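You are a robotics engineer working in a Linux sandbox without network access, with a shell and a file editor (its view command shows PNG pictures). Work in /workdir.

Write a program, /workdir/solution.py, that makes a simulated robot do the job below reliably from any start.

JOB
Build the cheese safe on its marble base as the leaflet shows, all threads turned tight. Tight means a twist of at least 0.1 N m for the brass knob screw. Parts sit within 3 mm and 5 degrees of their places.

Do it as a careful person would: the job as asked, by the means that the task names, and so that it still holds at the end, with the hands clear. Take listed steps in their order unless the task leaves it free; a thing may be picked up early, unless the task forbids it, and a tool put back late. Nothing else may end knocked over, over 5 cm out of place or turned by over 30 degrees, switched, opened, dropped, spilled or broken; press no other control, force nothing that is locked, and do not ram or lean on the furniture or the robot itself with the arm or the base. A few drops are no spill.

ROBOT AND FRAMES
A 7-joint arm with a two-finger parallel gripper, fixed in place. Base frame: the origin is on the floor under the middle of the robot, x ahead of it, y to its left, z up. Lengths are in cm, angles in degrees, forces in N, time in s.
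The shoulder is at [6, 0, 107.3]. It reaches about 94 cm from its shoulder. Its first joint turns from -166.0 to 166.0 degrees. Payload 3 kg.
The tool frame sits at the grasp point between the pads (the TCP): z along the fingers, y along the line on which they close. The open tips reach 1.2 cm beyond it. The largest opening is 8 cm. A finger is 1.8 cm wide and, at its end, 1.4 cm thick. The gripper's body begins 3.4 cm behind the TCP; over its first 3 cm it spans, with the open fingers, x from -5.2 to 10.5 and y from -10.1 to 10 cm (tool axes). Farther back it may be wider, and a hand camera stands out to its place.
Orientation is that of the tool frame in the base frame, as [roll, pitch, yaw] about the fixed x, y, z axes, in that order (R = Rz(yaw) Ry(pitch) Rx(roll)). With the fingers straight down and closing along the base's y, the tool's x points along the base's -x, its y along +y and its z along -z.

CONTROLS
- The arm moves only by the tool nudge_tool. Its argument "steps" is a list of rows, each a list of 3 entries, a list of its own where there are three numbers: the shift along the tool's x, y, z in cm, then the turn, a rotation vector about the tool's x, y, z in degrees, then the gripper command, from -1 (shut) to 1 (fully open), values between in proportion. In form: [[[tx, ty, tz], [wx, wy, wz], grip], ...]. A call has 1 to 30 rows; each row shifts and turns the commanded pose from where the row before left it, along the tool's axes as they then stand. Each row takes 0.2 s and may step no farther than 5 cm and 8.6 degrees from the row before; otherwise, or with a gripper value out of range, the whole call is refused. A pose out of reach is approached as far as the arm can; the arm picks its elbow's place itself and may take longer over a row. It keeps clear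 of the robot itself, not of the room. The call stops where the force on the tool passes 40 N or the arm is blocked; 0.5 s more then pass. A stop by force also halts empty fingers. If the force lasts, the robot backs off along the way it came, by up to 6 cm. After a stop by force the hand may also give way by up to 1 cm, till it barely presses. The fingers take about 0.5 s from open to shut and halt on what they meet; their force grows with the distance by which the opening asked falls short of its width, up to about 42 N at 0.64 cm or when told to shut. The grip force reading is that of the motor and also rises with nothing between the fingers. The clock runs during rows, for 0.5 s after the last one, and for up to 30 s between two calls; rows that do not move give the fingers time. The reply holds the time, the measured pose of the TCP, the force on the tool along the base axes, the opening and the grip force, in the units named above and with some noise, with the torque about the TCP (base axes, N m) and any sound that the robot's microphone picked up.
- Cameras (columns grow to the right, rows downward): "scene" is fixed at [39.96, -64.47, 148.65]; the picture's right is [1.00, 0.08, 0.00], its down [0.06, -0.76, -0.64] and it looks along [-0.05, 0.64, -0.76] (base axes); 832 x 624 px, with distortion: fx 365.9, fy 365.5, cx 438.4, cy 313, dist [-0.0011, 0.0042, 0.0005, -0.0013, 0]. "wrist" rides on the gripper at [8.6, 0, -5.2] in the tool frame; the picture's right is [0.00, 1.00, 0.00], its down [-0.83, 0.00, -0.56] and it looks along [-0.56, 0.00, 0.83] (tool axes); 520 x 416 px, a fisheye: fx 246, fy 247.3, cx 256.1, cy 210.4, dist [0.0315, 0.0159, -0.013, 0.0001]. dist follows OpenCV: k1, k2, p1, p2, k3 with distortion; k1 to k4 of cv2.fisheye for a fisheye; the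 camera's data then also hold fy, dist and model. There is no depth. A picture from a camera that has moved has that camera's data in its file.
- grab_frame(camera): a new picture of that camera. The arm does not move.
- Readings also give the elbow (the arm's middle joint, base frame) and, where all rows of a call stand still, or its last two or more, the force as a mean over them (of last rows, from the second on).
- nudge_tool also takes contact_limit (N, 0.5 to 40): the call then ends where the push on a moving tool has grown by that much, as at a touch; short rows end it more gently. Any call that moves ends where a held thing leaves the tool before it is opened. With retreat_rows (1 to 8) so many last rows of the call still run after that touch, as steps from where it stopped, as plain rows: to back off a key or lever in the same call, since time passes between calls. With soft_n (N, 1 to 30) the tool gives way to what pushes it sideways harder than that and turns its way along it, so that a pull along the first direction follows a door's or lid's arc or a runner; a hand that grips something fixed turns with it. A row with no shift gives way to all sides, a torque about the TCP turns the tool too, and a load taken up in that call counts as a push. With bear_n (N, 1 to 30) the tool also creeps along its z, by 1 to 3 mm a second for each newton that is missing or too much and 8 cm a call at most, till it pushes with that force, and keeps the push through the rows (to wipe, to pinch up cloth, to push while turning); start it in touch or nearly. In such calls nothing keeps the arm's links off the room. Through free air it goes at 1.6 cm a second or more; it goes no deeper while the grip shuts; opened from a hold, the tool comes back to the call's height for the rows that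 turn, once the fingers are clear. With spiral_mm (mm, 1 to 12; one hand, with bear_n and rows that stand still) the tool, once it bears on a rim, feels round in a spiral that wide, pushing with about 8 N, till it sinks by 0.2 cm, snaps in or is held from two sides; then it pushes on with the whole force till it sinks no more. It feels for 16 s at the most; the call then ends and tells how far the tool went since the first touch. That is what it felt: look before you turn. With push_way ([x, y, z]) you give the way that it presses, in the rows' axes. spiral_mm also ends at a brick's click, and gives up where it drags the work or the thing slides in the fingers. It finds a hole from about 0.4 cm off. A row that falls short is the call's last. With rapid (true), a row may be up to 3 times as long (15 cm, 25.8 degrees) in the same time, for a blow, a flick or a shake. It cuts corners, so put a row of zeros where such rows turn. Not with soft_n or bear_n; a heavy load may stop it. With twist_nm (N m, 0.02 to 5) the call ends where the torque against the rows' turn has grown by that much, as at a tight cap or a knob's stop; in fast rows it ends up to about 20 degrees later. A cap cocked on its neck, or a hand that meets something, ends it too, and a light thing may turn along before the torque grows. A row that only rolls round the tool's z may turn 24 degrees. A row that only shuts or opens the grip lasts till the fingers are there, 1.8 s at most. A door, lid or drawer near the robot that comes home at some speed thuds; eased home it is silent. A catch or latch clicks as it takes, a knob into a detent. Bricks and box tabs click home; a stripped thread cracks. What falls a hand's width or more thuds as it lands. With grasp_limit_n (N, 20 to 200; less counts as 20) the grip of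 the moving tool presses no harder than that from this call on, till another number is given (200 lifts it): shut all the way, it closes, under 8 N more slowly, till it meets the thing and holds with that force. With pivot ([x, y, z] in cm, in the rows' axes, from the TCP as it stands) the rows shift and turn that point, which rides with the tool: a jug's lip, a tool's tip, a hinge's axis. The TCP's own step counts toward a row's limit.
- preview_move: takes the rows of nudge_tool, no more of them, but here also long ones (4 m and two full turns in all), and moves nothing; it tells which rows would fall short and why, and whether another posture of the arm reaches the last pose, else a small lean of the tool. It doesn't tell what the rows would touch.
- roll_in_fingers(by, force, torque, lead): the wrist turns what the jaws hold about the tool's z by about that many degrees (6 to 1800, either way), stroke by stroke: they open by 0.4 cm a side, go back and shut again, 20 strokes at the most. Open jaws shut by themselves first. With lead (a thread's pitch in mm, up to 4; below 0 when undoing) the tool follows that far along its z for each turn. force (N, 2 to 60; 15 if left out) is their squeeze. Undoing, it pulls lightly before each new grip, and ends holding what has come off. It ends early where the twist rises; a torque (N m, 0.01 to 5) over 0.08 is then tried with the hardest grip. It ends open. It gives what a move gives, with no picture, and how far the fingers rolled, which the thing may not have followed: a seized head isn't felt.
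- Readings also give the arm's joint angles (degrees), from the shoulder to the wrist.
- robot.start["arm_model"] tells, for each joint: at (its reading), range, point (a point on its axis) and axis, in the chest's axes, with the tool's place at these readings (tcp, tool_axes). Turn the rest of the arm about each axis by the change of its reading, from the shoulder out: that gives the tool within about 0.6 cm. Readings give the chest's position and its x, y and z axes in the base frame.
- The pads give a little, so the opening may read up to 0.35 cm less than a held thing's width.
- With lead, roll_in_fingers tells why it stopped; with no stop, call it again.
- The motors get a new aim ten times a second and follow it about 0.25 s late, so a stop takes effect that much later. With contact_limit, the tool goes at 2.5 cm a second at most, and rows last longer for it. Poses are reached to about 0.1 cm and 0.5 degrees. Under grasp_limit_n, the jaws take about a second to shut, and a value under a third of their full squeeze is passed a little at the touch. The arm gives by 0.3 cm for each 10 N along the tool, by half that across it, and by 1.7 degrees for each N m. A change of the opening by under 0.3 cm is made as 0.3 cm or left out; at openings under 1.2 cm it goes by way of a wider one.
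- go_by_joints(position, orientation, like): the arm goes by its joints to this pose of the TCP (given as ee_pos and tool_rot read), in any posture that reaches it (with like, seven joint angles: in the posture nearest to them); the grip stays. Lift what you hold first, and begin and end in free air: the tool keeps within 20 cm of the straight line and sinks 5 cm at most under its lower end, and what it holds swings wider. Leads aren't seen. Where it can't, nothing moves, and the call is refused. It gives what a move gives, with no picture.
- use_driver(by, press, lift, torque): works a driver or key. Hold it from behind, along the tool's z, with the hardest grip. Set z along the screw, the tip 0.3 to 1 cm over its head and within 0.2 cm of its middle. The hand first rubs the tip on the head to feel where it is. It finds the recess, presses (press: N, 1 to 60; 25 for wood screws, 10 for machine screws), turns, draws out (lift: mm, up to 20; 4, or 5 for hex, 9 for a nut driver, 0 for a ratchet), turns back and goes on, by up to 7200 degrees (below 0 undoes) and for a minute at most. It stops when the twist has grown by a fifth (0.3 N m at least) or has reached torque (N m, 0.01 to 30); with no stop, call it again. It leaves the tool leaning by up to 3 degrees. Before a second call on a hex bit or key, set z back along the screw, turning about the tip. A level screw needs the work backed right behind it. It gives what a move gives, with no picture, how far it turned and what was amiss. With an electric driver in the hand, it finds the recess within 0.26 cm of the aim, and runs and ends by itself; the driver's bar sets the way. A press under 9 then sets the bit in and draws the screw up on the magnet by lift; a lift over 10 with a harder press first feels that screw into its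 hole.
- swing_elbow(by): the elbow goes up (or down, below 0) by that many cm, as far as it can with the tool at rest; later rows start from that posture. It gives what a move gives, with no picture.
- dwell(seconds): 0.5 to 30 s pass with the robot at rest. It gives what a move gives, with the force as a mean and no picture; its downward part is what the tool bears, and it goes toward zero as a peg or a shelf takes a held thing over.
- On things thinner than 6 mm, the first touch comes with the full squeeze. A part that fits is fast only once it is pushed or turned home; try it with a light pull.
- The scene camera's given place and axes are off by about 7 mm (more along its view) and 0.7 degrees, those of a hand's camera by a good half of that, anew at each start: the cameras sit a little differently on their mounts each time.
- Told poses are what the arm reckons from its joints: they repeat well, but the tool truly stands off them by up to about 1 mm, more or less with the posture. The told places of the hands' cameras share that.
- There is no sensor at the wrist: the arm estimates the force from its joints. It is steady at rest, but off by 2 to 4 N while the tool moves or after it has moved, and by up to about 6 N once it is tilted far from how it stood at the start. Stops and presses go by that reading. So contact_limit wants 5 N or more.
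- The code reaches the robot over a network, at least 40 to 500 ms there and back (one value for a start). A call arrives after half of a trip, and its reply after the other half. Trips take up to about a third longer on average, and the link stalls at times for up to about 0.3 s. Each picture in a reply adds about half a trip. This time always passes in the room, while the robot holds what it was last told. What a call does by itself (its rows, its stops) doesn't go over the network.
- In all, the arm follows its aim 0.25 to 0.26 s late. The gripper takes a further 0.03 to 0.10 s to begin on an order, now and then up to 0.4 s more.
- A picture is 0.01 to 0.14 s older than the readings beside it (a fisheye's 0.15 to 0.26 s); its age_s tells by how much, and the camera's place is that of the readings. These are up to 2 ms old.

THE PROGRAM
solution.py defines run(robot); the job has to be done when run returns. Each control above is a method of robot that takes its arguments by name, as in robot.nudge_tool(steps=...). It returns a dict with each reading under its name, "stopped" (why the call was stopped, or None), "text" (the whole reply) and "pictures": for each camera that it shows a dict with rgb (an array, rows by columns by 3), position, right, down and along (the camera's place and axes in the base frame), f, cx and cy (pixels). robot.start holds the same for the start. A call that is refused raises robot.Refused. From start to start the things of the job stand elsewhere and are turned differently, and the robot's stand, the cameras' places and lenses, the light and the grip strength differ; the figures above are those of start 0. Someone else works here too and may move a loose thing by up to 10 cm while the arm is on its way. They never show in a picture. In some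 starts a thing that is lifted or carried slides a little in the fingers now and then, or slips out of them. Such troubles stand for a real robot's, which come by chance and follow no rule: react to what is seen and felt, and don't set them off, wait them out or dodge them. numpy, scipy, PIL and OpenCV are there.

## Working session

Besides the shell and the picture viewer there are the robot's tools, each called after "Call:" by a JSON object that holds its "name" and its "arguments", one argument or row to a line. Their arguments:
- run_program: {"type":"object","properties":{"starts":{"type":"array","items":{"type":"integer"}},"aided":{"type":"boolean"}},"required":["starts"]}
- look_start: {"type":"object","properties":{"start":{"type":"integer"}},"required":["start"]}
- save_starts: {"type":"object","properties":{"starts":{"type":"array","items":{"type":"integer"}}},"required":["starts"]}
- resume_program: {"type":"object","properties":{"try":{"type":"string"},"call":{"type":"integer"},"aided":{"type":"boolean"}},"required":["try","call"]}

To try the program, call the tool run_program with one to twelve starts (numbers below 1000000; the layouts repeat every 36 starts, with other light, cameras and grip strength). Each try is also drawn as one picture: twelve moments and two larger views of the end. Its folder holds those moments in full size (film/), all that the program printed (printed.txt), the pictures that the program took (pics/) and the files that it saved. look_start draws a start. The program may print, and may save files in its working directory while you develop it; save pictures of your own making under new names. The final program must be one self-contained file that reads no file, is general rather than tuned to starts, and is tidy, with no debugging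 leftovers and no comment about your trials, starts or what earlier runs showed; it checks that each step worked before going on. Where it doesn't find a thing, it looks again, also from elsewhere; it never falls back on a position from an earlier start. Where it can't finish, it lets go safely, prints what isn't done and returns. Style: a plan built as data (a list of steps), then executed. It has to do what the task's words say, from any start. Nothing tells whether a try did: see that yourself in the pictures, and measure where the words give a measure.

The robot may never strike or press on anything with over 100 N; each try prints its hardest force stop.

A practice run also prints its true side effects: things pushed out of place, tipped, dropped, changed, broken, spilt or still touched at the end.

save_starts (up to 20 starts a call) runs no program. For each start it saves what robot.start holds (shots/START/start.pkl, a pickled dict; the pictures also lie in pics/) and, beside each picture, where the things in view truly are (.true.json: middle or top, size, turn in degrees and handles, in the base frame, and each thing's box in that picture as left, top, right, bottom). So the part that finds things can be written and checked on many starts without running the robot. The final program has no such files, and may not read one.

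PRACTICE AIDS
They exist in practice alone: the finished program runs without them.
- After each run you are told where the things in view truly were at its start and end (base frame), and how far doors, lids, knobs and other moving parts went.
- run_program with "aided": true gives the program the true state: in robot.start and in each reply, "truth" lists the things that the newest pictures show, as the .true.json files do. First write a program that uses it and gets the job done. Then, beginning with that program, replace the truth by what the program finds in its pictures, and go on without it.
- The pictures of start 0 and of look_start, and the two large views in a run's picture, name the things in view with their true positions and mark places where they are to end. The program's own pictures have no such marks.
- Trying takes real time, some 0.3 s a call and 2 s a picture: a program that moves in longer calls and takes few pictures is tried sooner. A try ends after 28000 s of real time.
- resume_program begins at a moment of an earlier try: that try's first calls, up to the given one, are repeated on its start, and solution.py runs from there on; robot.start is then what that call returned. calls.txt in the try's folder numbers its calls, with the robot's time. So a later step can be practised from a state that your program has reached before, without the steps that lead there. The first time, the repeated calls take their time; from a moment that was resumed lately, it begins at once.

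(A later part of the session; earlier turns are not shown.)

```bash
cd /workdir; cat src/i_job.py src/f_arm.py
```

```text
# --------------------------------------------------------------------------------------- job

KNOB_TOP = KNOB_SEAT + KNOB_HIGH
POST_TOP = SOCKET_FLOOR + POST_HIGH
# For the parts that go over the rod: the height of the foot at the end, and the farthest that it may drop.
ON_ROD = {"sleeve": (SLAB, 11), "shelf": (SLAB + SLEEVE_HIGH, 7), "roof": (ROOF_SEAT, 0), "knob": (KNOB_SEAT, 0.3)}
TWIST = 0.35            # N m, for the knob screw
ROD_GRASPS = [Pose((ROD_TOP - 1.6) * Z, pointing(yaw, tilt)) for yaw in ANY_YAW for tilt in (0, 15, 30)]
BLOCK_GRASPS = [Pose((0, -4.3, 4.0), pointing(yaw, sign * tilt))
                for yaw, sign in ((90, 1), (-90, -1)) for tilt in range(0, 46, 5)]


def lack_of_reach(points):
    """By how much the farthest of the points is too far for a hand that points straight down."""
    return 0.4 - min(spare_reach(Pose(point, DOWN)) for point in points)


class Job:
    """The steps of the job. Each raises Trouble if it did not work, and can then be run again."""

    def __init__(self, robot):
        self.robot, self.arm = robot, Arm(robot)
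        self.bench = Bench(self.arm)
        self.hands = Hands(self.bench)
        self.base = self.views = self.block_was = None

    def find_base(self):
        bench = self.bench
        self.views = bench.survey()
        bench.things, bench.table_z = [], table_height_of(self.views)
        bench.table_tint = table_tint_of(self.views, bench.table_z)
        if not bench.discover("base", bench.chart(self.views), rough=True):
            raise Trouble("the base was not found")
        self.base = bench.one("base")
        if not bench.calibrate():
            raise Trouble("the base could not be measured")
        for view in self.views:
            view.tool = skewed(view.tool, self.arm.skew)

    def find_parts(self):
        bench = self.bench
        chart = bench.chart(self.views or bench.survey(turned=-8))
        self.views = None
        bench.find_table(chart)
        missing = [kind for kind in LOOKS if not bench.all(kind) and not bench.discover(kind, chart)]
        if set(missing) - {"leaflet"}:
            raise Trouble("not found: " + ", ".join(missing))

    def slide_on(self, kind):
        """Puts a part over the rod; first slides the base aside if the rod is in the arm's way to it."""
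        hands, part, (height, drop) = self.hands, self.bench.one(kind), ON_ROD[kind]
        seats = Seat(self.base, Pose(height * Z), ROD_TOP - height, drop).turned(90 if kind == "roof" else 30)
        if kind != "knob" and not (part.carrier or part.lost or part.fallen):
            hands.make_way(self.base, lambda: 0.1 - hands.best_grasp(part, seats, -1)[0], 12, ROD_GRASPS, 1.3)
        hands.transfer(part, seats)

    def bring_base_near(self):
        """Draws the base nearer by its rod if the hand could not get over its far side."""
        over = [SOCKET * toward(yaw) + (POST_TOP + PANEL_HIGH + 0.5) * Z for yaw in range(0, 360, 90)]
        self.hands.make_way(self.base, lambda: lack_of_reach(self.base.pose(over)), 14, ROD_GRASPS, 1.3)

    def clear_knob(self):
        """Slides the knob away from the base if the finished safe would leave the hand no room to take it."""
        knob = self.bench.one("knob")

        def lack():
            return 4.8 - norm(np.maximum(np.abs(self.base.pose.inverse()(knob.pose.p)[:2]) - 9.2, 0))

        self.hands.make_way(knob, lack, 9, [grasp for _, grasp in grasps_of(knob, Pose())], HANDLING["knob"].width)

    def next_of(self, kind):
        """Of the parts of a kind that are not in the safe, one that is astray, or else the nearest."""
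        return min((part for part in self.bench.all(kind) if part.lost or part.carrier is not self.base),
                   key=lambda part: (isinstance(part.carrier, Thing) and not part.lost, norm(part.pose.p - SHOULDER)))

    def views_round(self, thing):
        self.arm.grip(OPEN)
        return [self.hands.see(thing, lambda: Pose(thing.pose.p, pointing(azimuth(thing.pose.p) + yaw)))
                for yaw in (-35, 55, 145)]

    def read_grooves(self):
        """Finds which way each post's grooves face."""
        bench, stand = self.bench, self.bench.one("stand")
        views = self.views_round(stand)
        for post in bench.load(stand):
            fits = [bench.fit(post, views, (0.15, 0.15, 0.03, 0.5, 0.5, 2), post.pose @ Pose.upright((0, 0, 0), yaw))
                    for yaw in range(0, 360, 90)]
            post.pose = max(fits, key=lambda fit: fit.quality).pose

    def set_post(self, corner):
        x, y = corner
        place = Pose.upright((x, y, SOCKET_FLOOR), heading((-x, -y)) - 45)
        self.hands.transfer(self.next_of("post"), [Seat(self.base, place, SLAB - SOCKET_FLOOR)])

    def measure_posts(self):
        views = self.views_round(self.base)
        for post in self.bench.all("post"):
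            post.pose = self.bench.fit(post, views, (0.02, 0.02, 0.02, 0.5, 0.5, 1)).pose

    def bring_rack_near(self):
        """Draws the rack nearer by its nearest panel if the hand could not get at the farthest."""
        rack, rule, panel = self.bench.one("rack"), HANDLING["panel"], self.next_of("panel")
        tops = [(x, y, RACK_HIGH + rule.height + 0.9) for x, y in SLOTS]
        grasps = [panel.place @ Pose(rule.height * Z, pointing(yaw)) for yaw in (0, 180)]
        self.hands.make_way(rack, lambda: lack_of_reach(rack.pose(tops)), 4.5, grasps, rule.width, panel)

    def set_panel(self, side):
        tops = [min((post.place(POST_HIGH * Z) for post in self.bench.all("post")),
                    key=lambda top: norm(top[:2] - CORNERS[corner % 4])) for corner in (side, side + 1)]
        place = Pose.upright((*(tops[0] + tops[1])[:2] / 2, SLAB), heading(tops[1] - tops[0]))
        self.hands.transfer(self.next_of("panel"), Seat(self.base, place, POST_TOP - SLAB, 3).turned(180))

    def bring_block_near(self):
        """Draws the screwdriver's block nearer if the hand could not lift the screwdriver out."""
        block, driver = self.bench.one("block"), self.bench.one("driver")
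        lifted, was = [(HANDLING["driver"].height + BLOCK_HIGH + 0.4) * Z], block.pose
        if lack_of_reach(driver.pose(lifted)) > 0:
            self.block_was = self.block_was or was
            self.hands.make_way(block, lambda: lack_of_reach(driver.pose(lifted)), 9, BLOCK_GRASPS, 5.9)

    def push_block_back(self):
        block = self.bench.one("block")
        if self.block_was and norm(self.block_was.p - block.pose.p) > 2.5:
            self.hands.slide(block, (self.block_was.p - block.pose.p) * (1, 1, 0), BLOCK_GRASPS, 5.9)

    def set_screw(self):
        """Puts the screw into the knob, turns it down with the fingers and feels how high its head stands."""
        arm, hands, base, screw = self.arm, self.hands, self.base, self.bench.one("screw")
        hands.transfer(screw, Seat(base, Pose((KNOB_TOP - 0.9) * Z), 0.9, 0.4).turned(30))

        def tool():
            return Pose(base.pose((KNOB_TOP + 1.75) * Z), pointing(azimuth(base.pose.p) + 45))

        hands.see(base, tool)
        arm.grip(2.2)
        arm.creep(tool().raised(3))
        self.bench.confirm(base, arm.picture(), 0.15)
        arm.move(tool().raised(3))
        arm.creep(tool())
        arm.grip(0)
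        if arm.width < 0.25:
            screw.lost = True
            raise Trouble("the screw is not in the knob")
        for _ in range(3):
            arm.note(self.robot.roll_in_fingers(by=720, force=15, torque=0.06, lead=0.8))
            if arm.stopped:
                break
        arm.grip(2.2)
        arm.lift(4, 9)
        top = hands.touch(base.pose((KNOB_TOP + 0.4) * Z), tool().R) - KNOB_TOP
        dbg("screw top", top)
        screw.lost = top < 0.15
        if not 0.15 < top < 0.65:
            raise Trouble("the screw did not run in")
        screw.place = Pose((KNOB_TOP - 1.3) * Z)

    def take_driver(self):
        """Takes the screwdriver from its block, along its axis."""
        arm, bench, hands, driver = self.arm, self.bench, self.hands, self.bench.one("driver")
        if driver.home:
            hands.transfer(driver, hands.rests(driver))
        arm.grip(OPEN)
        views = []
        for yaw in (0, 90):
            R = min((pointing(driver.pose.yaw + yaw + flip) for flip in (0, 180)),
                    key=lambda R: abs(wrist_roll(Pose(driver.pose.p, R)) - 45))
            views.append(hands.see(driver, lambda: Pose(driver.pose.p - 2 * toward(hand_yaw(R)), R)))
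        home = driver.home or Seat(driver.carrier, driver.place, BLOCK_HIGH - driver.place.p[2], 0.5)
        driver.pose = bench.fit(driver, views, (0.1, 0.1, 0.05, 0.7, 0.7, 0), frame=driver.pose.raised(2),
                                moves=LEANT_IN_HOLE).pose
        driver.home = home
        hands.pick(driver, home.turned(180))

    def tighten(self):
        arm, bench, hands, base, driver = self.arm, self.bench, self.hands, self.base, self.bench.one("driver")
        rule = HANDLING["driver"]
        self.take_driver()

        def tool(offset=np.zeros(3)):
            R = pointing(azimuth(base.pose.p) + 45)
            return Pose(base.pose(offset + (KNOB_TOP + 1.0) * Z) - R @ driver.place.p, R)

        def check_hold(view):
            hands.measure_hold(driver, view)
            if arm.width < rule.width - 0.3 or tilt_of(driver.place) > 3:
                raise Trouble("the screwdriver has shifted in the fingers")

        check_hold(hands.see(base, tool))
        for offset in OFFSETS[:6]:
            arm.creep(tool())
            view = arm.picture()
            check_hold(view)
            bench.confirm(base, view, 0.15)
            arm.move(tool(offset))
            reply = self.robot.use_driver(by=720, press=10, lift=4, torque=TWIST)
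            arm.note(reply)
            depth = driver.pose.p[2] - base.pose.p[2] - KNOB_TOP
            dbg("driven", reply.get("turned"), arm.stopped, depth)
            arm.move(arm.aim.raised(1.5))
            if "twist" in (reply["stopped"] or "") and depth < 0.15:
                return
        raise Trouble("the screw did not come tight")

    def return_driver(self):
        driver = self.bench.one("driver")
        self.hands.transfer(driver, self.hands.rests(driver))

    def withdraw(self):
        """Sets down what the hand still holds, and takes the hand up and away."""
        arm, part = self.arm, self.hands.held
        if part:
            spot = next(self.bench.free_spots(part))
            self.bench.fly(Pose(spot, arm.aim.R))
            arm.feel(arm.aim.raised(spot[2] - part.pose(part.shape.cloud)[:, 2].min() - 1), 7, 0.3)
            arm.grip(HANDLING[part.kind].opening)
            part.hand_to(None)
        self.bench.fly(arm.aim)


PLAN = ([("find the base", Job.find_base), ("find the parts", Job.find_parts),
         ("slide the sleeve over the rod", Job.slide_on, "sleeve"),
         ("slide the shelf over the rod", Job.slide_on, "shelf"),
         ("bring the base within reach", Job.bring_base_near), ("make room round the knob", Job.clear_knob),
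         ("see how the posts are turned", Job.read_grooves)]
        + [(f"set post {i + 1}", Job.set_post, corner) for i, corner in enumerate(CORNERS)]
        + [("measure the posts", Job.measure_posts), ("bring the panels within reach", Job.bring_rack_near)]
        + [(f"slide in panel {side + 1}", Job.set_panel, side) for side in range(4)]
        + [("put on the roof", Job.slide_on, "roof"), ("put on the knob", Job.slide_on, "knob"),
           ("bring the screwdriver within reach", Job.bring_block_near),
           ("run the screw into the knob", Job.set_screw), ("tighten the screw", Job.tighten),
           ("put the screwdriver back", Job.return_driver), ("push its block back", Job.push_block_back),
           ("take the hand away", Job.withdraw)])


def attempt(job, name, step, *arguments):
    """Runs a step until it has worked, eight times at the most; tells whether it did."""
    dbg_step(job, name)
    for failures in range(8):
        try:
            if failures:
                job.hands.recover()
            step(job, *arguments)
            return True
        except (Trouble, job.robot.Refused) as trouble:
            print(f"{name}: {trouble}")
            dbg("TROUBLE", name, trouble)
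    return False


def run(robot):
    job = Job(robot)
    for index, entry in enumerate(PLAN):
        if not attempt(job, *entry):
            attempt(job, *PLAN[-1])
            print("Not done: " + "; ".join(name for name, *_ in PLAN[index:-1]) + ".")
            return
    print("The cheese safe is built.")

# --------------------------------------------------------------------------------------- arm

SHOULDER = np.array([6.0, 0.0, 107.3])
UPPER_ARM, FOREARM, HAND_LONG, WRIST_OFFSET, LINK_RADIUS = 32.65, 39.25, 20.7, 8.8, 5.8
DOWN = np.diag([-1.0, 1.0, -1.0])
OPEN, TIP, FINGER_HALF = 8.0, 1.2, 0.9
HAND_BOXES = np.array([[(-2.4, -10.4, -10), (2.4, 10.4, -3.4)],      # palm
                       [(0, -1.5, -10), (10.5, 1.5, -4.8)],          # camera
                       [(-5.3, -3.0, -10), (0, 3.0, -4.5)],          # its counterpart
                       [(-3.7, -10.2, -16), (3.7, 0, -10)]])         # the lug on the flange


class Trouble(Exception):
    """A step did not go as planned."""


def azimuth(p):
    return heading(p - SHOULDER)


def around(distance, angle, z):
    """The point at that distance and azimuth from the shoulder, and at that height."""
    return SHOULDER * (1, 1, 0) + distance * toward(angle) + z * Z


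def pointing(yaw, tilt=0.0):
    """Fingers down with the camera behind the given heading, then tipped toward that heading."""
    return turn(yaw * Z) @ DOWN @ turn(-tilt * Y)


def hand_yaw(R):
    return heading(-(swing(R[:, 2], -Z) @ R)[:, 0])


def tilt_of(tool):
    return angle_between(tool.R[:, 2], -Z)


def wrist_of(tool):
    """Where the wrist joint sits for a pose of the tool."""
    along = tool.R[:, 2]
    back = tool.p - HAND_LONG * along
    out = back - SHOULDER
    return back - WRIST_OFFSET * unit(out - along * (out @ along))


def elbow_of(wrist):
    """Where the elbow sits when it is at its highest."""
    span, out = min(norm(wrist - SHOULDER), UPPER_ARM + FOREARM), unit(wrist - SHOULDER)
    ahead = (span ** 2 + UPPER_ARM ** 2 - FOREARM ** 2) / (2 * span)
    return SHOULDER + ahead * out + np.sqrt(max(UPPER_ARM ** 2 - ahead ** 2, 0)) * unit(Z - out[2] * out)


def spare_reach(tool):
    return UPPER_ARM + FOREARM - norm(wrist_of(tool) - SHOULDER)


def spare_bend(tool):
    """How far the wrist is from bending over backward, as it does where the fingers point away from the robot."""
    outward, sideways, _ = turn(-azimuth(tool.p) * Z) @ tool.R[:, 2]
    return 60 * max(min(0.78, norm((tool.p - SHOULDER)[:2]) / 62) - outward, abs(sideways) - 0.75 * outward)


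def wrist_roll(tool):
    """The hand's heading relative to the arm, unwrapped about the middle of the last joint's range."""
    return wrap(hand_yaw(tool.R) - azimuth(tool.p) - 45) + 45


def spare_roll(tool):
    return 164 - abs(wrist_roll(tool) - 45) - 0.6 * max(0.0, tilt_of(tool) - 15)


def within_reach(tool, spare=1.2):
    """The pose, drawn toward the robot as far as the arm's length asks."""
    for _ in range(3):
        tool = tool.shifted(-max(0.0, spare - spare_reach(tool)) * toward(azimuth(tool.p)))
    return tool


def finger_boxes(opening):
    inner = opening / 2
    return np.array([[(-half, a, low), (half, b, high)]
                     for half, thick, low, high in ((FINGER_HALF, 1.4, -TIP, TIP), (1.1, 2.7, -3.4, -TIP))
                     for a, b in ((inner, inner + thick), (-inner - thick, -inner))])


def cloud_of(boxes):
    shape = Shape()
    for low, high in boxes:
        shape.block(low, high)
    return shape.cloud


BODY_CLOUD = cloud_of(HAND_BOXES)


@cache
def finger_cloud(opening):
    return cloud_of(finger_boxes(opening))


def hand_cloud(opening):
    return np.vstack([BODY_CLOUD, finger_cloud(opening)])


def clearance(tool, opening, cloud):
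    """How far the hand and the forearm stay from the points. The fingers' gap counts fourfold."""
    cloud = cloud[np.abs(cloud[:, :2] - tool.p[:2]).max(1) < 35]
    if not len(cloud):
        return 20.0
    local = tool.inverse()(cloud)

    def gap(beyond):
        return (np.linalg.norm(np.maximum(beyond, 0), axis=1) + np.minimum(beyond.max(1), 0)).min(initial=20)

    close = local[np.abs(local).max(1) < 9]
    gaps = [gap(np.maximum(low - local, local - high)) for low, high in HAND_BOXES]
    gaps += [4 * gap(np.maximum(low - close, close - high)) for low, high in finger_boxes(opening)]
    gaps.append(gap(np.c_[np.hypot(local[:, 0], local[:, 1]) - 5.3, np.abs(local[:, 2] + 18.5) - 8.7]))

    wrist = wrist_of(tool)
    elbow = elbow_of(wrist)
    fork = wrist + 7.5 * unit(np.cross(wrist - elbow, tool.R[:, 2]))
    for a, b in ((wrist, elbow), (fork, elbow), (wrist, fork)):
        share = np.clip((cloud - a) @ (b - a) / norm(b - a) ** 2, 0, 1)
        gaps.append(np.linalg.norm(cloud - a - share[:, None] * (b - a), axis=1).min() - LINK_RADIUS)
    return min(gaps)


def eased(length, pace, first, last):
    """Shares of a way, in steps that grow from first to pace and shrink again to last."""
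    rising, falling = [], []
    while sum(rising) + sum(falling) < length or not falling:
        up, down = min(pace, first * 1.8 ** len(rising)), min(pace, last * 1.8 ** len(falling))
        if down <= up or not falling:
            falling.append(down)
        else:
            rising.append(up)
    steps = np.array(rising + falling[::-1])
    return np.cumsum(steps) / steps.sum()


def station_of(pose):
    """A pose of the tool as numbers that can be blended: its place, its heading and its tilt."""
    yaw = hand_yaw(pose.R)
    return np.r_[pose.p, yaw, turn_of(pointing(yaw).T @ pose.R)]


def pose_at(station):
    return Pose(station[:3], pointing(station[3]) @ turn(station[4:]))


def through(stations, pace):
    """Poses along the way through the stations, at most a pace apart, with a soft start and end."""
    legs = np.diff(stations, axis=0)
    turns = np.abs(legs[:, 3]) + np.linalg.norm(legs[:, 4:], axis=1)
    marks = np.r_[0, np.cumsum(np.maximum(np.linalg.norm(legs[:, :3], axis=1), turns * pace / 7.5) + 1e-6)]
    stops = marks[-1] * eased(marks[-1], pace, min(0.7, pace), min(0.3, pace))
    return [pose_at(station) for station in np.array([np.interp(stops, marks, c) for c in np.transpose(stations)]).T]


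def straight(start, end, pace):
    a, b = station_of(start), station_of(end)
    b[3] = a[3] + wrap(b[3] - a[3])
    return through([a, b], pace)


def skewed(tool, skew):
    """A pose of the tool with the small lean, about the arm's line and across it, that its joints do not tell."""
    return Pose(tool.p, turn(turn(azimuth(tool.p) * Z) @ np.r_[skew, 0]) @ tool.R)


class Arm:
    """The robot's controls in terms of poses."""

    def __init__(self, robot):
        self.robot, self.opening, self.last_view, self.skew = robot, OPEN, None, np.zeros(2)
        self.note(robot.start)
        self.told_mount = self.mount = self.pose.inverse() @ told_camera(robot.start["pictures"]["wrist"])

    def note(self, reply, aim=None, pressing=False):
        """Takes over a reply. The aim is the commanded pose, which the arm follows in small jumps."""
        told = Pose(reply["ee_pos"], Rotation.from_euler("xyz", reply["tool_rot"], degrees=True).as_matrix())
        self.pose = skewed(told, self.skew)
        self.width, self.stopped = reply["width"], reply["stopped"]
        self.last_joint, self.elbow = reply["joint angles"][6], reply["elbow"]
        if aim is None or self.stopped:
            self.aim = self.pose
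        elif pressing:
            self.aim = aim
        else:
            self.aim = Pose(self.pose.p + np.clip(aim.p - self.pose.p, -0.08, 0.08),
                            turn(np.clip(turn_of(aim.R @ self.pose.R.T), -0.33, 0.33)) @ self.pose.R)
        dbg_reply(reply)

    def follow(self, path, pressing=False, opening=None, **options):
        """Goes through the poses and then rests, with a new opening if one is given; tells whether it got there."""
        poses, grips = [self.aim, *path], [self.opening] * len(path)
        self.opening = self.opening if opening is None else float(np.clip(opening, 0, OPEN))
        poses, grips = poses + [poses[-1]] * 3, grips + [self.opening] * 3
        for i in range(0, len(grips), 30):
            batch = poses[i:i + 31]
            told = [skewed(pose, -self.skew) for pose in batch]
            steps = [a.inverse() @ b for a, b in zip(told, told[1:])]
            rows = [[s.p.tolist(), turn_of(s.R).tolist(), 2 * grip / OPEN - 1] for s, grip in zip(steps, grips[i:])]
            self.note(self.robot.nudge_tool(steps=rows, **options), batch[-1], pressing)
            if "left the tool" in (self.stopped or ""):
                raise Trouble("it slipped out of the fingers")
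            if self.stopped:
                return False
        return True

    def go(self, path, **options):
        """A move that expects to meet nothing."""
        if not self.follow(path, **options):
            raise Trouble(f"the arm was stopped ({self.stopped})")

    def move(self, goal, pace=2.0):
        self.go(straight(self.aim, goal, pace))

    def creep(self, goal, limit=9.0):
        """A slow move among things that expects to meet nothing."""
        spare = min(1.2, spare_reach(self.aim), spare_reach(goal))
        self.go([within_reach(pose, spare) for pose in straight(self.aim, goal, 1.5)], contact_limit=limit)

    def feel(self, goal, limit=6.0, pace=0.2):
        """A slow straight move that ends at a touch; tells whether it got to the goal."""
        return self.follow(straight(self.aim, goal, pace), pressing=True, contact_limit=limit)

    def stations_to(self, goal):
        """The present station and the goal's, turned the way round that the last joint can go."""
        a, b = station_of(self.aim), station_of(goal)
        rolled = wrap(wrist_roll(self.aim) + self.last_joint) - self.last_joint
        b[3] = a[3] + wrist_roll(goal) + azimuth(goal.p) - rolled - azimuth(self.aim.p)
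        return a, b

    def raise_elbow(self):
        """Brings the elbow back up if it has swivelled aside."""
        sag = elbow_of(wrist_of(self.pose))[2] - self.elbow[2]
        if sag > 4 and tilt_of(self.pose) < 30:
            dbg("elbow", sag)
            self.note(self.robot.swing_elbow(by=sag), self.aim)

    def lift(self, by, limit=15.0):
        self.creep(within_reach(self.aim.raised(by), 0.3), limit)

    def grip(self, opening):
        self.follow([], True, opening)

    def picture(self):
        picture = self.robot.grab_frame(camera="wrist")["pictures"]["wrist"]
        self.pose = skewed(Pose(self.pose.p, told_camera(picture).R @ self.told_mount.R.T), self.skew)
        self.last_view = View(picture, self.pose, self.width, self.mount)
        return self.last_view
```

```bash
cd /workdir; cat dev/dbg.py; cat dev/lib.py; cat dev/t_groove.py; cat dev/build.py; cat dev/sub.py
```

```text
import pickle, time, atexit
np.set_printoptions(suppress=True, precision=2, linewidth=200)
_SKIP=('clock','ee_pos','tool_rot','wrist_force','torque','width','grasp_force','joint angles','elbow','chest position','chest axes','mean force','stopped')
_LOG=open('trace.txt','w'); _REC=dict(views=[],fits=[],steps=[],shapes={}); _N=[0]
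_NAMES={'marble base':'base','beech spacer sleeve':'sleeve','round cheese shelf':'shelf','grooved post':'post','gauze panel':'panel','green safe roof':'roof','white china knob':'knob','brass knob screw':'screw','post holder':'stand','panel holder':'rack','screwdriver holder':'block','cross screwdriver':'driver'}
def dbg(*a): print(*[round(float(x),2) if isinstance(x,(float,np.floating)) else tuple(round(float(y),2) for y in x) if isinstance(x,tuple) else x for x in a],file=_LOG,flush=True)
def dbg_reply(o):
    _REC.setdefault('arm',[]).append((_N[0],o['ee_pos'],o['tool_rot'],o['elbow'],o['joint angles']))
    dbg('  .',_N[0],o['clock'],o['ee_pos'],o['tool_rot'],o.get('mean force',o['wrist_force']),'E%s J%s'%(o['elbow'],o['joint angles']) if 0 else '',o['width'],(o['stopped'] or '')[:90],*[l[:200] for l in o['text'].split('\n') if l.split(':')[0] not in _SKIP and not l.startswith(('joints allow','stopped in row','truth'))])
def dbg_fit(kind,views,shape,pose,fit,tag=''):
    dbg('   fit',len(_REC['fits']),tag,kind,[v.index for v in views],'q%.2f'%fit.quality,'n%d'%fit.count,np.r_[fit.pose.p-pose.p,turn_of(fit.pose.R@pose.R.T)],'|',fit.pose.p,fit.pose.yaw,_truth(kind,fit.pose,views[-1]))
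    _REC['fits'].append((kind,tag,[(v.index,v.camera.p,v.camera.R,[(_key(s),p.p,p.R) for s,p in v.blockers]) for v in views],_key(shape),pose.p,pose.R,fit.pose.p,fit.pose.R,fit.quality))
def _key(s):
    k=hash((s.rows.round(2).tobytes(),len(s.solids),len(s.walls))); _REC['shapes'].setdefault(k,(s.rows.astype(np.float32),s.walls,s.solids)); return k
def _truth(kind,pose,v):
    T=[t for t in v.truth if _NAMES.get(t['name'])==kind]
    if not T: return ''
    mid=pose([0,0,SHAPES[kind].cloud[:,2].max()/2]); t=min(T,key=lambda t:norm(t['centre']-mid))
    return f"T {mid-t['centre']} {wrap(pose.yaw-t['yaw']):.0f} tilt {t['tilt']}"
def _state(b):
    P=lambda p:None if p is None else (p.p,p.R)
    return dict(call=_N[0],mount=P(b.arm.mount),told=P(b.arm.told_mount),opening=b.arm.opening,skew=b.arm.skew,table=(b.table_z,b.table_tint,P(b.table)),
        things=[(t.kind,P(t.place),-1 if t.carrier is b.arm else b.things.index(t.carrier) if t.carrier else None) for t in b.things],
        extra=[(t.lost,t.fallen,None if t.colours is None or not(t.lost or t.fallen or t.carrier is b.arm or t.kind in('driver','screw')) else (np.flatnonzero(t.colours>1e-6).astype(np.int32),t.colours[t.colours>1e-6]),t.home and (b.things.index(t.home.carrier),P(t.home.place),t.home.mouth,t.home.drop)) for t in b.things])
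def dbg_guess(b,part,views,low,high,count,hunch):
    _REC.setdefault('guesses',[]).append(dict(_state(b),part=b.things.index(part),views=[v.index for v in views],box=(np.array(low),np.array(high),count),hunch=hunch and (hunch.p,hunch.R)))
def dbg_step(job,name):
    dbg('STEP',name,'call',_N[0],'cpu %.0f'%time.process_time()); b=job.bench; P=lambda p:None if p is None else (p.p,p.R)
    _REC['steps'].append(dict(_state(b),name=name,was=P(job.block_was))); _STEP[0]=name; _JOB[0]=job
_STEP=[None]; _JOB=[None]
_picture=Arm.picture
def _pic(self):
    v=_picture(self); v.index=len(_REC['views']); v.truth=_LAST[0].get('truth',[])
    _REC['views'].append(dict(call=_N[0],tool=(v.tool.p,v.tool.R),width=self.width,f=v.focal,c=v.centre,dist=v.distortion,truth=v.truth)); dbg('   view',v.index,'call',_N[0]); return v
Arm.picture=_pic; _LAST=[None]
_SEEN={}
def _watch(o):
    for t in o.get('truth',[]):
        k=_NAMES.get(t['name'],t['name'])
        if k in('post','panel'): continue
        c=np.array(t['centre']); old=_SEEN.get(k); _SEEN[k]=(c,_N[0])
        if old is not None and norm(c-old[0])>1 and abs(c[2]-old[0][2])<.3 and c[2]<(83 if k=='base' else 77): dbg('MOVED',k,old[0],'->',c,'calls',old[1],_N[0])
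def dbg_truth(kind):
    dbg('TRUTH',kind,[(t['centre'],t['yaw'],t['tilt']) for t in _LAST[0].get('truth',[]) if _NAMES.get(t['name'])==kind and (kind not in('post','panel') or t['tilt']>3 or abs(t['centre'][2]-80.8)>.3 and kind=='post' or kind=='panel' and min(abs(t['centre'][2]-z) for z in (79.7,81.1))>.3)])
class _Robot:
    def __init__(s,r): s._r=r; s.start=r.start; s.Refused=r.Refused
    def __getattr__(s,n):
        def call(**k):
            _N[0]+=1; _LAST[0]=getattr(s._r,n)(**k); _watch(_LAST[0]); return _LAST[0]
        return call
_run=run
RESUME=None; TRIES=[99]
_recover=Hands.recover
def _rec(self):
    TRIES[0]-=1
    if TRIES[0]<0: raise SystemExit('too many troubles')
    _recover(self)
Hands.recover=_rec
def run(robot):
    robot=_Robot(robot)
    try:
        if RESUME:
            folder,name=RESUME; st=[s for s in pickle.load(open(f'/workdir/runs/{folder}/rec.pkl','rb'))['steps'] if s['name']==name][-1] if isinstance(folder,str) else folder
            _N[0]=st['call']; robot.start=dict(robot.start); robot.start['pictures']=robot.grab_frame(camera='wrist')['pictures']
            init=Job.__init__
            def restore(job,r):
                init(job,r); b=job.bench; job.arm.mount=Pose(*st['mount']); job.arm.told_mount=Pose(*st['told']); job.arm.opening=st['opening']; job.arm.skew=st.get('skew',np.zeros(2)); job.arm.aim=skewed(job.arm.aim,job.arm.skew); b.table_z,b.table_tint,b.table=*st['table'][:2],Pose(*st['table'][2])
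                b.things=[Thing(k,Pose(*p)) for k,p,_ in st['things']]
                for t,(_,_,c) in zip(b.things,st['things']): t.carrier=None if c is None else job.arm if c<0 else b.things[c]
                for t,(l,f,c,h) in zip(b.things,st.get('extra',[])):
                    t.lost,t.fallen=l,f; t.home=h and Seat(b.things[h[0]],Pose(*h[1]),h[2],h[3])
                    if c: t.colours=np.zeros(np.prod(BINS),np.float32); t.colours[c[0]]=c[1]
                job.block_was=st.get('was') and Pose(*st['was'])
                if job.hands.held: job.hands.goals=job.hands.rests(job.hands.held)
                job.base=b.one('base'); job.views=None; job.arm.picture()
            Job.__init__=restore; del PLAN[:[p[0] for p in PLAN].index(name)]
        _run(robot)
    finally:
        dbg('END cpu %.0f'%time.process_time()); pickle.dump(_REC,open('rec.pkl','wb'))
import glob,pickle,sys
dbg=dbg_guess=dbg_truth=dbg_fit=dbg_reply=dbg_step=lambda *a:None
for _f in sorted(glob.glob('/workdir/src/*.py')): exec(compile(open(_f).read(),_f,'exec'))
def tool_of(o): return Pose(o['ee_pos'],Rotation.from_euler('xyz',o['tool_rot'],degrees=True).as_matrix())
def save(name,ims,cols=None):
    cols=cols or len(ims); H=max(i.shape[0] for i in ims);W=max(i.shape[1] for i in ims)
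    ims=[cv2.copyMakeBorder(np.clip(i,0,255).astype(np.uint8),0,H-i.shape[0],0,W-i.shape[1],0) for i in ims]
    while len(ims)%cols: ims.append(ims[0]*0)
    cv2.imwrite('/workdir/view/'+name+'.png',np.vstack([np.hstack(ims[i:i+cols]) for i in range(0,len(ims),cols)])[:,:,::-1])
def overlay(v,items,size=500,pad=15,box=None):
    S=[v.sight(s,p) for s,p in items]; uv=np.vstack([s[1] for s in S]+[np.zeros((0,2))])
    if box is None:
        if len(uv)==0: box=(0,0,520)
        else:
            lo,hi=uv.min(0)-pad,uv.max(0)+pad; w=(hi-lo).max(); c=(lo+hi)/2; box=(c[0]-w/2,c[1]-w/2,w)
    k=size/box[2]; M=np.array([[k,0,-box[0]*k],[0,k,-box[1]*k]])
    im=np.clip(cv2.warpAffine(v.image,M,(size,size),flags=cv2.INTER_CUBIC),0,255).astype(np.uint8).copy()
    for _,u,n,c in S:
        if len(u)==0: continue
        d,st=v.match(u,n,c,1.5)
        for p,dd,s in zip(u,d,st):
            q=(M@np.r_[p,1]*16).astype(int); cv2.circle(im,tuple(int(a) for a in q),22,(0,255,255) if abs(dd)<.8 and s>2.5 else (255,0,0),-1,cv2.LINE_AA,4)
    return im
def rect(v,pose,half,res,step=None):
    g=np.arange(-half,half+1e-9,res); P=pose(g[None,:,None]*X-g[:,None,None]*Y)
    im=np.clip(v.sample(v.project(P),v.image),0,255).astype(np.uint8).copy(); n=len(g)
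    if step:
        for a in np.arange(-np.floor(half/step)*step,half,step):
            i=int(round((a+half)/res)); ov=im.copy(); cv2.line(ov,(i,0),(i,n),(255,0,0),1); cv2.line(ov,(0,i),(n,i),(255,0,0),1); w=.25 if abs(a)>1e-6 else .6; im=cv2.addWeighted(im,1-w,ov,w,0)
    return im
np.set_printoptions(suppress=True,precision=3,linewidth=150)
def S(p,s=1,sy=None): return Pose(p,np.diag([s,s if sy is None else sy,1]))
def views_of(run):
    out=[]; p=pickle.load(open('/workdir/shots/0/start.pkl','rb'))['pictures']['wrist']
    for tag,im,tp,tR,w,mp,mR in pickle.load(open(glob.glob(f'/workdir/runs/{run}*/views.pkl')[0],'rb')):
        v=View(dict(p,rgb=im),Pose(tp,tR),w,Pose(mp,mR)); v.tag=tag; out.append(v)
    return out
def label(im,t):
    im=np.clip(im,0,255).astype(np.uint8).copy(); cv2.putText(im,str(t),(4,14),0,.5,(255,0,0),1,cv2.LINE_AA); return im
class Run:
    def __init__(s,name):
        s.dir=glob.glob(f'/workdir/runs/{name}')[0]; s.rec=pickle.load(open(s.dir+'/rec.pkl','rb')); s.pics=sorted(glob.glob(s.dir+'/pics/*_wrist.png'),key=lambda f:int(f.split('/')[-1].split('_')[0]))
    def shape(s,k):
        sh=Shape(); r,sh.walls,sh.solids=s.rec['shapes'][k]; sh.rows=r.astype(float); return sh
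    def view(s,i,mount=None):
        m=s.rec['views'][i]; im=cv2.imread(s.pics[len(s.pics)-len(s.rec['views'])+i])[:,:,::-1]
        v=View(dict(rgb=im,f=m['f'][0],fy=m['f'][1],cx=m['c'][0],cy=m['c'][1],dist=m['dist'][::-1][1:]),Pose(*m['tool']),m['width'],mount or Pose(*s.rec['steps'][-1]['mount'])); v.truth=m['truth']; v.index=i; return v
    def fit(s,n):
        kind,tag,views,k,p0,R0,p1,R1,q=s.rec['fits'][n]; V=[]
        for i,cp,cR,bl in views:
            v=s.view(i); v.camera=Pose(cp,cR); v.blockers=[(s.shape(kk),Pose(p,R)) for kk,p,R in bl]; V.append(v)
        return V,s.shape(k),Pose(p0,R0),Pose(p1,R1)
    def show(s,n,size=450,**k):
        V,sh,_,p=s.fit(n); return label(overlay(V[0],[(sh,p)],size,**k),f"{s.dir[14:]} fit{n} q{s.rec['fits'][n][-1]:.2f}")
class FakeArm:
    pose=aim=Pose([40,30,100],DOWN); width=opening=8.0
def table_of(R,st):
    if isinstance(st['table'][2],tuple): return Pose(*st['table'][2])
    import json,os
    f='/workdir/dev/tables.pkl'; T=pickle.load(open(f,'rb')) if os.path.exists(f) else {}; s=int(R.dir.split('start')[-1])%36
    if s not in T:
        R=Run(sorted(d for d in glob.glob(f'/workdir/runs/02[5-9]_start{s}') if len(glob.glob(d+'/pics/*_wrist.png'))>25)[0].split('/')[-1]); arm=FakeArm(); arm.mount=Pose(*st['mount']); b=Bench(arm); b.table_z,b.table_tint=st['table'][:2]
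        b.find_table(b.chart([R.view(i) for i in range(13)])); T[s]=(b.table.p,b.table.R); pickle.dump(T,open(f,'wb'))
    return Pose(*T[s])
def world(run,name):
    """A Hands object with the world model of a run at a step"""
    R=Run(run); st=[s for s in R.rec['steps'] if s['name'].startswith(name)][-1]; arm=FakeArm(); arm.mount=Pose(*st['mount']); b=Bench(arm); b.table_z,b.table_tint=st['table'][:2]; b.table=table_of(R,st)
    b.things=[Thing(k,Pose(*p)) for k,p,_ in st['things']]
    for t,(_,_,c) in zip(b.things,st['things']): t.carrier=None if c is None else arm if c<0 else b.things[c]
    for t,(l,f,c,h) in zip(b.things,st.get('extra',[])):
        t.lost,t.fallen=l,f; t.home=h and Seat(b.things[h[0]],Pose(*h[1]),h[2],h[3])
        if c: t.colours=np.zeros(np.prod(BINS),np.float32); t.colours[c[0]]=c[1]
    return R,b,Hands(b)
def explain(h,tool,opening,others):
    gaps={}
    for t in h.bench.standing():
        c=clearance(tool,opening,t.pose(t.shape.cloud))
        if c<2: gaps[t.kind]=round(min(c,gaps.get(t.kind,9)),2)
    return 'reach %.2f room %.2f roll %.0f tip %.2f'%(spare_reach(tool),h.bench.table_gap(tool(BODY_CLOUD)),spare_roll(tool),h.tip_gap([tool],opening,others)),{k:float(v) for k,v in gaps.items()}
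exec(open('/workdir/dev/lib.py').read())
import re
def notch(views,pose):
    out=[]
    for v in views:
        pts=np.array([[pose(POST_HIGH*Z+r*toward(a)+s*toward(a+90)) for r in (.68,.82,.95) for s in (-.15,0,.15)] for a in range(0,360,90)])
        ref=pose(np.array([(x,y,POST_HIGH) for x in (-.75,.75) for y in (-.75,.75)]+[(0,0,POST_HIGH)]))
        if not v.shows(pose(POST_HIGH*Z+.2*Z)[None])[0]: continue
        L=lambda p: np.log(v.sample(v.project(p)).sum(-1)+10)
        out.append(np.median(L(ref[None]))-L(pts).mean(1))
    d=np.mean(out,0) if out else np.zeros(4); return d+np.roll(d,-1),d
ims=[]
for d in sorted(glob.glob('/workdir/runs/0[25][12589]_start*')):
    try: R=Run(d.split('/')[-1])
    except Exception: continue
    if int(d.split('/')[-1][:3])<28: continue
    res={3:[],1:[],'m':[]}; F=R.rec['fits']; seen=[]
    for n,f in enumerate(F):
        if f[0]=='post' and f[1]=='' :
            V,sh,p0,p1=R.fit(n); T=[t for t in V[-1].truth if t['name']=='grooved post' and norm((t['centre']-p1.p)[:2])<.5 and t['tilt']<3]
            key=(V[0].index,tuple((p1.p[:2]).round(0)))
            if not T or any(k==V[0].index and norm(p-p1.p)<1 for k,p in seen): continue
            seen.append((V[0].index,p1.p))
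            k=round(wrap(T[0]['yaw']-p1.yaw)/90)%4; s,dd=notch(V,p1)
            m=s[k]-np.delete(s,k).max(); res[len(V)].append(round(float(m),2))
            if m<.1 and len(ims)<12: ims+=[label(rect(v,p1.raised(POST_HIGH),2,.02),f'{d[14:]} {n} {k}') for v in V]
    print(d[14:],res[3],res[1])
if ims: save('t',ims[:12],6)
"""build.py [final] | [resume RUN 'step name'] | [tail files]"""
import glob,sys,re,pickle
s=''.join(open(f).read() for f in sorted(glob.glob('/workdir/src/*.py')))
a=sys.argv[1:]
if a[:1]==['final']:
    s=''.join(l for l in s.splitlines(True) if not re.match(r'\s*dbg\w*\(',l))
else:
    s+=open('/workdir/dev/dbg.py').read()
    if a[:1]==['resume']:
        import numpy as np
        folder=glob.glob(f'/workdir/runs/{a[1]}*')[0]; st=[x for x in pickle.load(open(folder+'/rec.pkl','rb'))['steps'] if x['name'].startswith(a[2])][-1]
        if not isinstance(st['table'][2],tuple):
            g={}; exec(open('/workdir/dev/lib.py').read(),g); t=g['table_of'](g['Run'](folder.split('/')[-1]),st); st['table']=(*st['table'][:2],(t.p,t.R))
        s+=f"\nRESUME=(pickle.loads({pickle.dumps(st)!r}),{st['name']!r})\n"; print('resume',folder.split('workdir/')[1],'call',st['call']); a=a[3:]
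    for f in a: s+=open(f).read()
open('/workdir/solution.py','w').write(s); compile(s,'solution.py','exec')
def sub(f,a,b,n=1):
    f=f if '/' in f else __import__('glob').glob('/workdir/src/'+f+'*')[0]
    s=open(f).read(); assert s.count(a)>=1,(f,a); open(f,'w').write(s.replace(a,b,n))
def between(f,a,b,new):
    f=f if '/' in f else __import__('glob').glob('/workdir/src/'+f+'*')[0]
    s=open(f).read(); i=s.index(a); j=s.index(b,i) if b else len(s); open(f,'w').write(s[:i]+new+s[j:])
```

```bash
cd /workdir; for d in runs/02[1-9]_* runs/05*; do if [ -f $d/trace.txt ]; then n=$(grep -c STEP $d/trace.txt); echo "$(basename $d) steps $n: $(grep TROUBLE $d/trace.txt | cut -c9-90 | sort | uniq -c | tr -s ' ' | tr '\n' ';' | cut -c1-330)"; fi; done | grep -v "^027" | grep -v "steps [0-9]:" 
```

```text
021_start1 steps 20: 
022_start11 steps 17:  1 put on the roof the base was not found again;
022_start3 steps 16:  1 slide in panel 4 the panel does not go in;
022_start7 steps 17:  1 bring the panels within reach the rack was not found again; 1 put on the roof the base was not found again;
023_start19 steps 22:  1 put the screwdriver back the driver does not sit where it was put; 2 put the screwdriver back the driver was not found again;
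023_start29 steps 10:  1 set post 4 it slipped out of the fingers; 2 set post 4 the post was not found again;
023_start3 steps 22: 
023_start7 steps 21:  2 put on the roof the roof does not go in; 3 tighten the screw the hand cannot get at the driver or at its place;
025_start0 steps 22: 
025_start12 steps 21:  1 slide the shelf over the rod it slipped out of the fingers; 1 tighten the screw the arm was stopped (stopped in row 3: the force on the tool cha; 2 tighten the screw the arm was stopped (stopped in row 6: the force on the tool pas;
025_start2 steps 19:  1 set the screw into the knob the base is not under the screw; 1 set the screw into the knob the block is not under the screw; 1 set the screw into the knob the fingers missed the screw;
025_start4 steps 21:  1 set the screw into the knob it slipped out of the fingers; 3 tighten the screw the screw did not come tight;
025_start5 steps 19:  1 set the screw into the knob the block is not under the screw; 2 set the screw into the knob the screw does not go in;
025_start6 steps 18:  1 put on the knob it slipped out of the fingers; 2 put on the knob the knob was not found again;
025_start8 steps 10:  1 set post 4 it slipped out of the fingers; 1 set post 4 the arm was stopped (stopped in row 16: the force on the tool changed b; 1 set post 4 the stand could not be measured;
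025_start9 steps 22: 
028_start2 steps 24: 
029_start10 steps 14:  1 bring the panels within reach the rack was not found again; 5 slide in panel 1 the rack was not found again;
029_start12 steps 11:  1 find the base the base could not be measured; 1 set post 4 it slipped out of the fingers; 4 set post 4 the hand cannot get at the post or at its place;
029_start28 steps 10:  1 find the base the base could not be measured; 1 set post 3 it slipped out of the fingers; 1 set post 3 the arm was stopped (stopped in row 8: the force on the tool passed its; 1 set post 3 the fingers missed the post; 2 set post 3 the post could not be measured; 1 slide the sleeve over the rod it slipped out of the fingers;
029_start29 steps 19:  2 put on the knob the arm was stopped (stopped in row 13: the force on the tool chan; 3 put on the knob the arm was stopped (stopped in row 14: the force on the tool chan;
029_start4 steps 14:  1 bring the panels within reach the rack was not found again; 5 slide in panel 1 the rack was not found again;
029_start7 steps 17:  1 slide in panel 4 it slipped out of the fingers; 4 slide in panel 4 the hand cannot get at the panel or at its place;
051_start20 steps 25: 
052_start13 steps 25:  2 put on the roof the base was not found again;
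052_start14 steps 22:  1 run the screw into the knob it slipped out of the fingers; 1 run the screw into the knob the fingers missed the screw; 6 run the screw into the knob the hand cannot get at the screw;
052_start15 steps 25:  2 put on the roof the base was not found again;
052_start16 steps 22:  1 set post 3 it slipped out of the fingers; 2 tighten the screw the driver does not go in; 1 tighten the screw the screw did not come tight;
052_start17 steps 10:  1 set post 2 it slipped out of the fingers; 7 set post 2 the post was not found again;
052_start18 steps 25:  2 put on the roof the base was not found again;
052_start21 steps 17:  8 slide in panel 3 the panel does not go in;
052_start22 steps 22:  1 find the base the base could not be measured; 1 run the screw into the knob it slipped out of the fingers; 7 run the screw into the knob the hand cannot get at the screw;
```

```bash
cd /workdir; grep -n "TRACE\|TRUTH\|guess \|TROUBLE" runs/052_start14/trace.txt | cut -c1-200 | head -40; grep -n "TRACE\|TRUTH\|guess \|TROUBLE" runs/052_start22/trace.txt | cut -c1-200 | head -24; cat dev/drops.py dev/t_find29.py; ls -d runs/027*
```

```text
562:TROUBLE run the screw into the knob it slipped out of the fingers
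579:TRACE screw [46.42 38.12 74.27]
580:TRUTH screw [([47.0, 36.9, 77.4], -41.0, 0)]
590:guess screw (0.51, 0.56) 240 [67.22 32.51 74.39] 77.05 (0.48, 0.56, 0.21)
600:guess screw (0.49, 0.6) 261 [47.08 36.79 77.43] 0.52 (0.6, 0.39, 0.35)
610:guess screw (0.48, 0.43) 280 [59.58 24.85 74.7 ] 0.33 (0.43, 0.42, 0.15)
620:guess screw (0.45, 0.57) 320 [38.91 38.44 74.38] 78.09 (0.44, 0.57, -0.87)
639:guess screw (0.47, 0.55) 284 [47.05 36.82 77.48] 4.33 (0.56, 0.29, 0.55, 0.53)
640:TRUTH screw [([47.0, 36.9, 77.4], -41.0, 0)]
656:TROUBLE run the screw into the knob the fingers missed the screw
673:TRACE screw [46.98 36.82 74.27]
674:TRUTH screw [([46.5, 38.0, 77.0], -11.0, 77)]
684:guess screw (0.52, 0.44) 179 [67.52 32.49 74.72] 0.11 (0.44, 0.4, 0.33)
694:guess screw (0.49, 0.42) 296 [59.84 25.05 74.39] 103.01 (0.37, 0.42, 0.34)
704:guess screw (0.48, 0.46) 118 [50.05 44.46 74.39] 77.15 (0.43, 0.46, 0.37)
714:guess screw (0.47, 0.51) 321 [38.83 38.56 74.29] 77.31 (-0.78, 0.51, -0.05)
733:guess screw (0.49, 0.57) 324 [38.72 38.58 74.4 ] 76.75 (0.47, 0.57, -0.29, 0.51)
743:guess screw (0.0, 0.48) 330 [38.98 38.76 74.74] 179.49 (0.48, 0.43, 0.27)
744:TRUTH screw [([46.5, 38.0, 77.0], -11.0, 77)]
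745:TROUBLE run the screw into the knob the hand cannot get at the screw
748:TROUBLE run the screw into the knob the hand cannot get at the screw
751:TROUBLE run the screw into the knob the hand cannot get at the screw
754:TROUBLE run the screw into the knob the hand cannot get at the screw
757:TROUBLE run the screw into the knob the hand cannot get at the screw
760:TROUBLE run the screw into the knob the hand cannot get at the screw
53:TROUBLE find the base the base could not be measured
624:TROUBLE run the screw into the knob it slipped out of the fingers
647:TRACE screw [41.44 35.14 74.32]
648:TRUTH screw [([40.0, 39.3, 87.8], 19.0, 77)]
658:guess screw (0.52, -0.78) 0 [58.06 29.57 74.45] 77.0 (0.34, -0.78, 0.45)
668:guess screw (0.52, 0.55) 211 [62.77 40.42 74.75] 179.65 (0.55, 0.48, 0.26)
678:guess screw (0.51, -0.78) 0 [60.13 32.79 74.76] 180.0 (-0.78, -0.78, 0.26)
688:guess screw (0.5, 0.15) 6 [56.65 28.22 74.44] 103.03 (0.23, 0.15, 0.42)
709:guess screw (0.52, 0.43) 330 [62.86 40.4  74.76] 172.15 (0.4, 0.41, 0.29, 0.43)
719:guess screw (0.0, 0.44) 331 [62.48 40.23 74.39] 77.05 (0.41, 0.44, 0.23)
720:TRUTH screw []
740:guess screw (0.45, -0.78) 0 [57.4  29.03 74.76] 0.0 (-0.78, -0.78, 0.42, 0.23)
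750:guess screw (0.13, -0.78) 0 [56.34 28.37 74.76] 180.0 (-0.78, 0.28, -0.05)
751:TRUTH screw []
771:guess screw (0.47, -0.78) 0 [58.34 29.94 74.76] 180.0 (-0.78, -0.78, 0.45, -0.78)
781:guess screw (0.15, 0.44) 128 [58.32 28.47 76.63] 85.79 (0.37, 0.4, 0.44)
782:TRUTH screw []
802:guess screw (0.48, 0.5) 244 [57.22 31.79 74.46] 103.1 (0.34, 0.5, 0.2, -0.78)
812:guess screw (0.16, 0.32) 114 [61.05 31.59 76.53] 97.37 (0.39, 0.36, 0.32)
813:TRUTH screw []
850:guess screw (0.62, 0.6) 206 [66.51 12.2  74.74] 179.82 (0.6, 0.4, 0.41)
860:guess screw (0.62, 0.48) 302 [61.75 39.3  74.75] 179.87 (0.48, 0.46, 0.16)
870:guess screw (0.62, -0.78) 0 [58.01 28.92 74.76] 180.0 (-0.78, -0.85, 0.45)
880:guess screw (0.6, -1.4) 0 [72.62 19.66 74.28] 80.93 (0.41, 0.27, -1.4)
exec(open('/workdir/dev/lib.py').read())
NAMES={'marble base':'base','beech spacer sleeve':'sleeve','round cheese shelf':'shelf','grooved post':'post','gauze panel':'panel','green safe roof':'roof','white china knob':'knob','brass knob screw':'screw','post holder':'stand','panel holder':'rack','screwdriver holder':'block','cross screwdriver':'driver'}
def cases(run):
    R=Run(run); st=R.rec['steps']; out={}
    for i,s in enumerate(st):
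        if not s['name'].startswith('look'): continue
        k=s['name'][5:]; end=st[i+1]['call'] if i+1<len(st) else 1e9
        idx=[j for j,v in enumerate(R.rec['views']) if s['call']<v['call']<=end]
        loose=[t for t in s['things'] if t[0]==k and t[2] is None]
        if not idx or not loose or k not in R.rec['portrait']: continue
        held=[Pose(*t[1]) for t in s['things'] if t[0]==k and t[2] not in(None,-1)]
        T=[t for j in idx for t in R.rec['views'][j]['truth'] if NAMES.get(t['name'])==k]
        if k in('post','panel'):
            car=[Pose(*s['things'][t[2]][1])@Pose(*t[1]) for t in s['things'] if t[0]==k and t[2] is not None]
            T=[t for t in T if min(norm(np.array(t['centre'][:2])-c.p[:2]) for c in car)>1.5 or t['tilt']>20 and k=='post']
        out[k]=dict(step=s,idx=idx,truth=T[0] if T else None,fell=Pose(*loose[0][1]),portrait=R.rec['portrait'][k])
    return R,out
RUNS=[d.split('/')[-1] for d in sorted(glob.glob('/workdir/runs/027*'))]
def crop(R,c,half=None,size=260):
    p=np.array(c['truth']['centre']); V=[R.view(j) for j in c['idx']]
    v=max(V,key=lambda v:v.shows(p[None])[0]*100-norm(v.camera.p-p)); uv=v.project(p); w=2*half*246/norm(v.camera.p-p)
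    return overlay(v,[],size,box=(uv[0]-w/2,uv[1]-w/2,w))
exec(open('/workdir/dev/drops.py').read())
import re,time
def dbg(*a): print('     ',*[round(float(x),2) if isinstance(x,(float,np.floating)) else tuple(round(float(y),2) for y in x) if isinstance(x,tuple) else x for x in a])
for s in sys.argv[1].split(','):
    L=open(f'/workdir/runs/029_start{s}/trace.txt').read().split('\n'); view=step=None; pick=None; done=set()
    for n,l in enumerate(L):
        if l.startswith('STEP'): step=l[5:l.index(' call')]
        if l.startswith('   view'): view=int(l.split()[1])
        if l.startswith('width') and step not in done and pick is None or l.startswith('width') and pick[0]!=step: pick=(step,view,l.split()[1])
        if l.startswith('TRACE') and step not in done:
            done.add(step); kind=l.split()[1]; R,b,h=world('029_start'+s,step); fell=np.array([float(x) for x in re.findall(r'[-\d.]+',l[l.index('['):])])
            P=[R.view(pick[1]-1),R.view(pick[1])]; part=min([t for t in b.all(kind) if t.carrier is not b.one('base')],key=lambda t:norm((t.pose.p-P[1].tool.p)[:2]))
            b.learn_colours(part,P); part.carrier,part.place,part.lost=None,Pose(fell),True
            V=[R.view(i) for i in range(view-4,view+1)]; print(s,step,L[n+1]); t0=time.time()
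            G=b.guesses(part,V,fell-(22,22,0),fell+(22,22,19),9); print('  t%.0f close'%(time.time()-t0))
            pose=max(G,key=lambda e:e[0]+e[1].quality)[1].pose; sh=FALLEN_SHAPES[kind]; m=pose(sh.middle); size=np.ptp(sh.cloud,axis=0).max()
            b.guesses(part,[R.view(i) for i in range(view+1,view+4)]+V[::2],m-size/3-1,m+size/3+1,2,pose)
runs/027_start13
runs/027_start16
runs/027_start19
runs/027_start22
runs/027_start25
runs/027_start28
runs/027_start3
runs/027_start8
```

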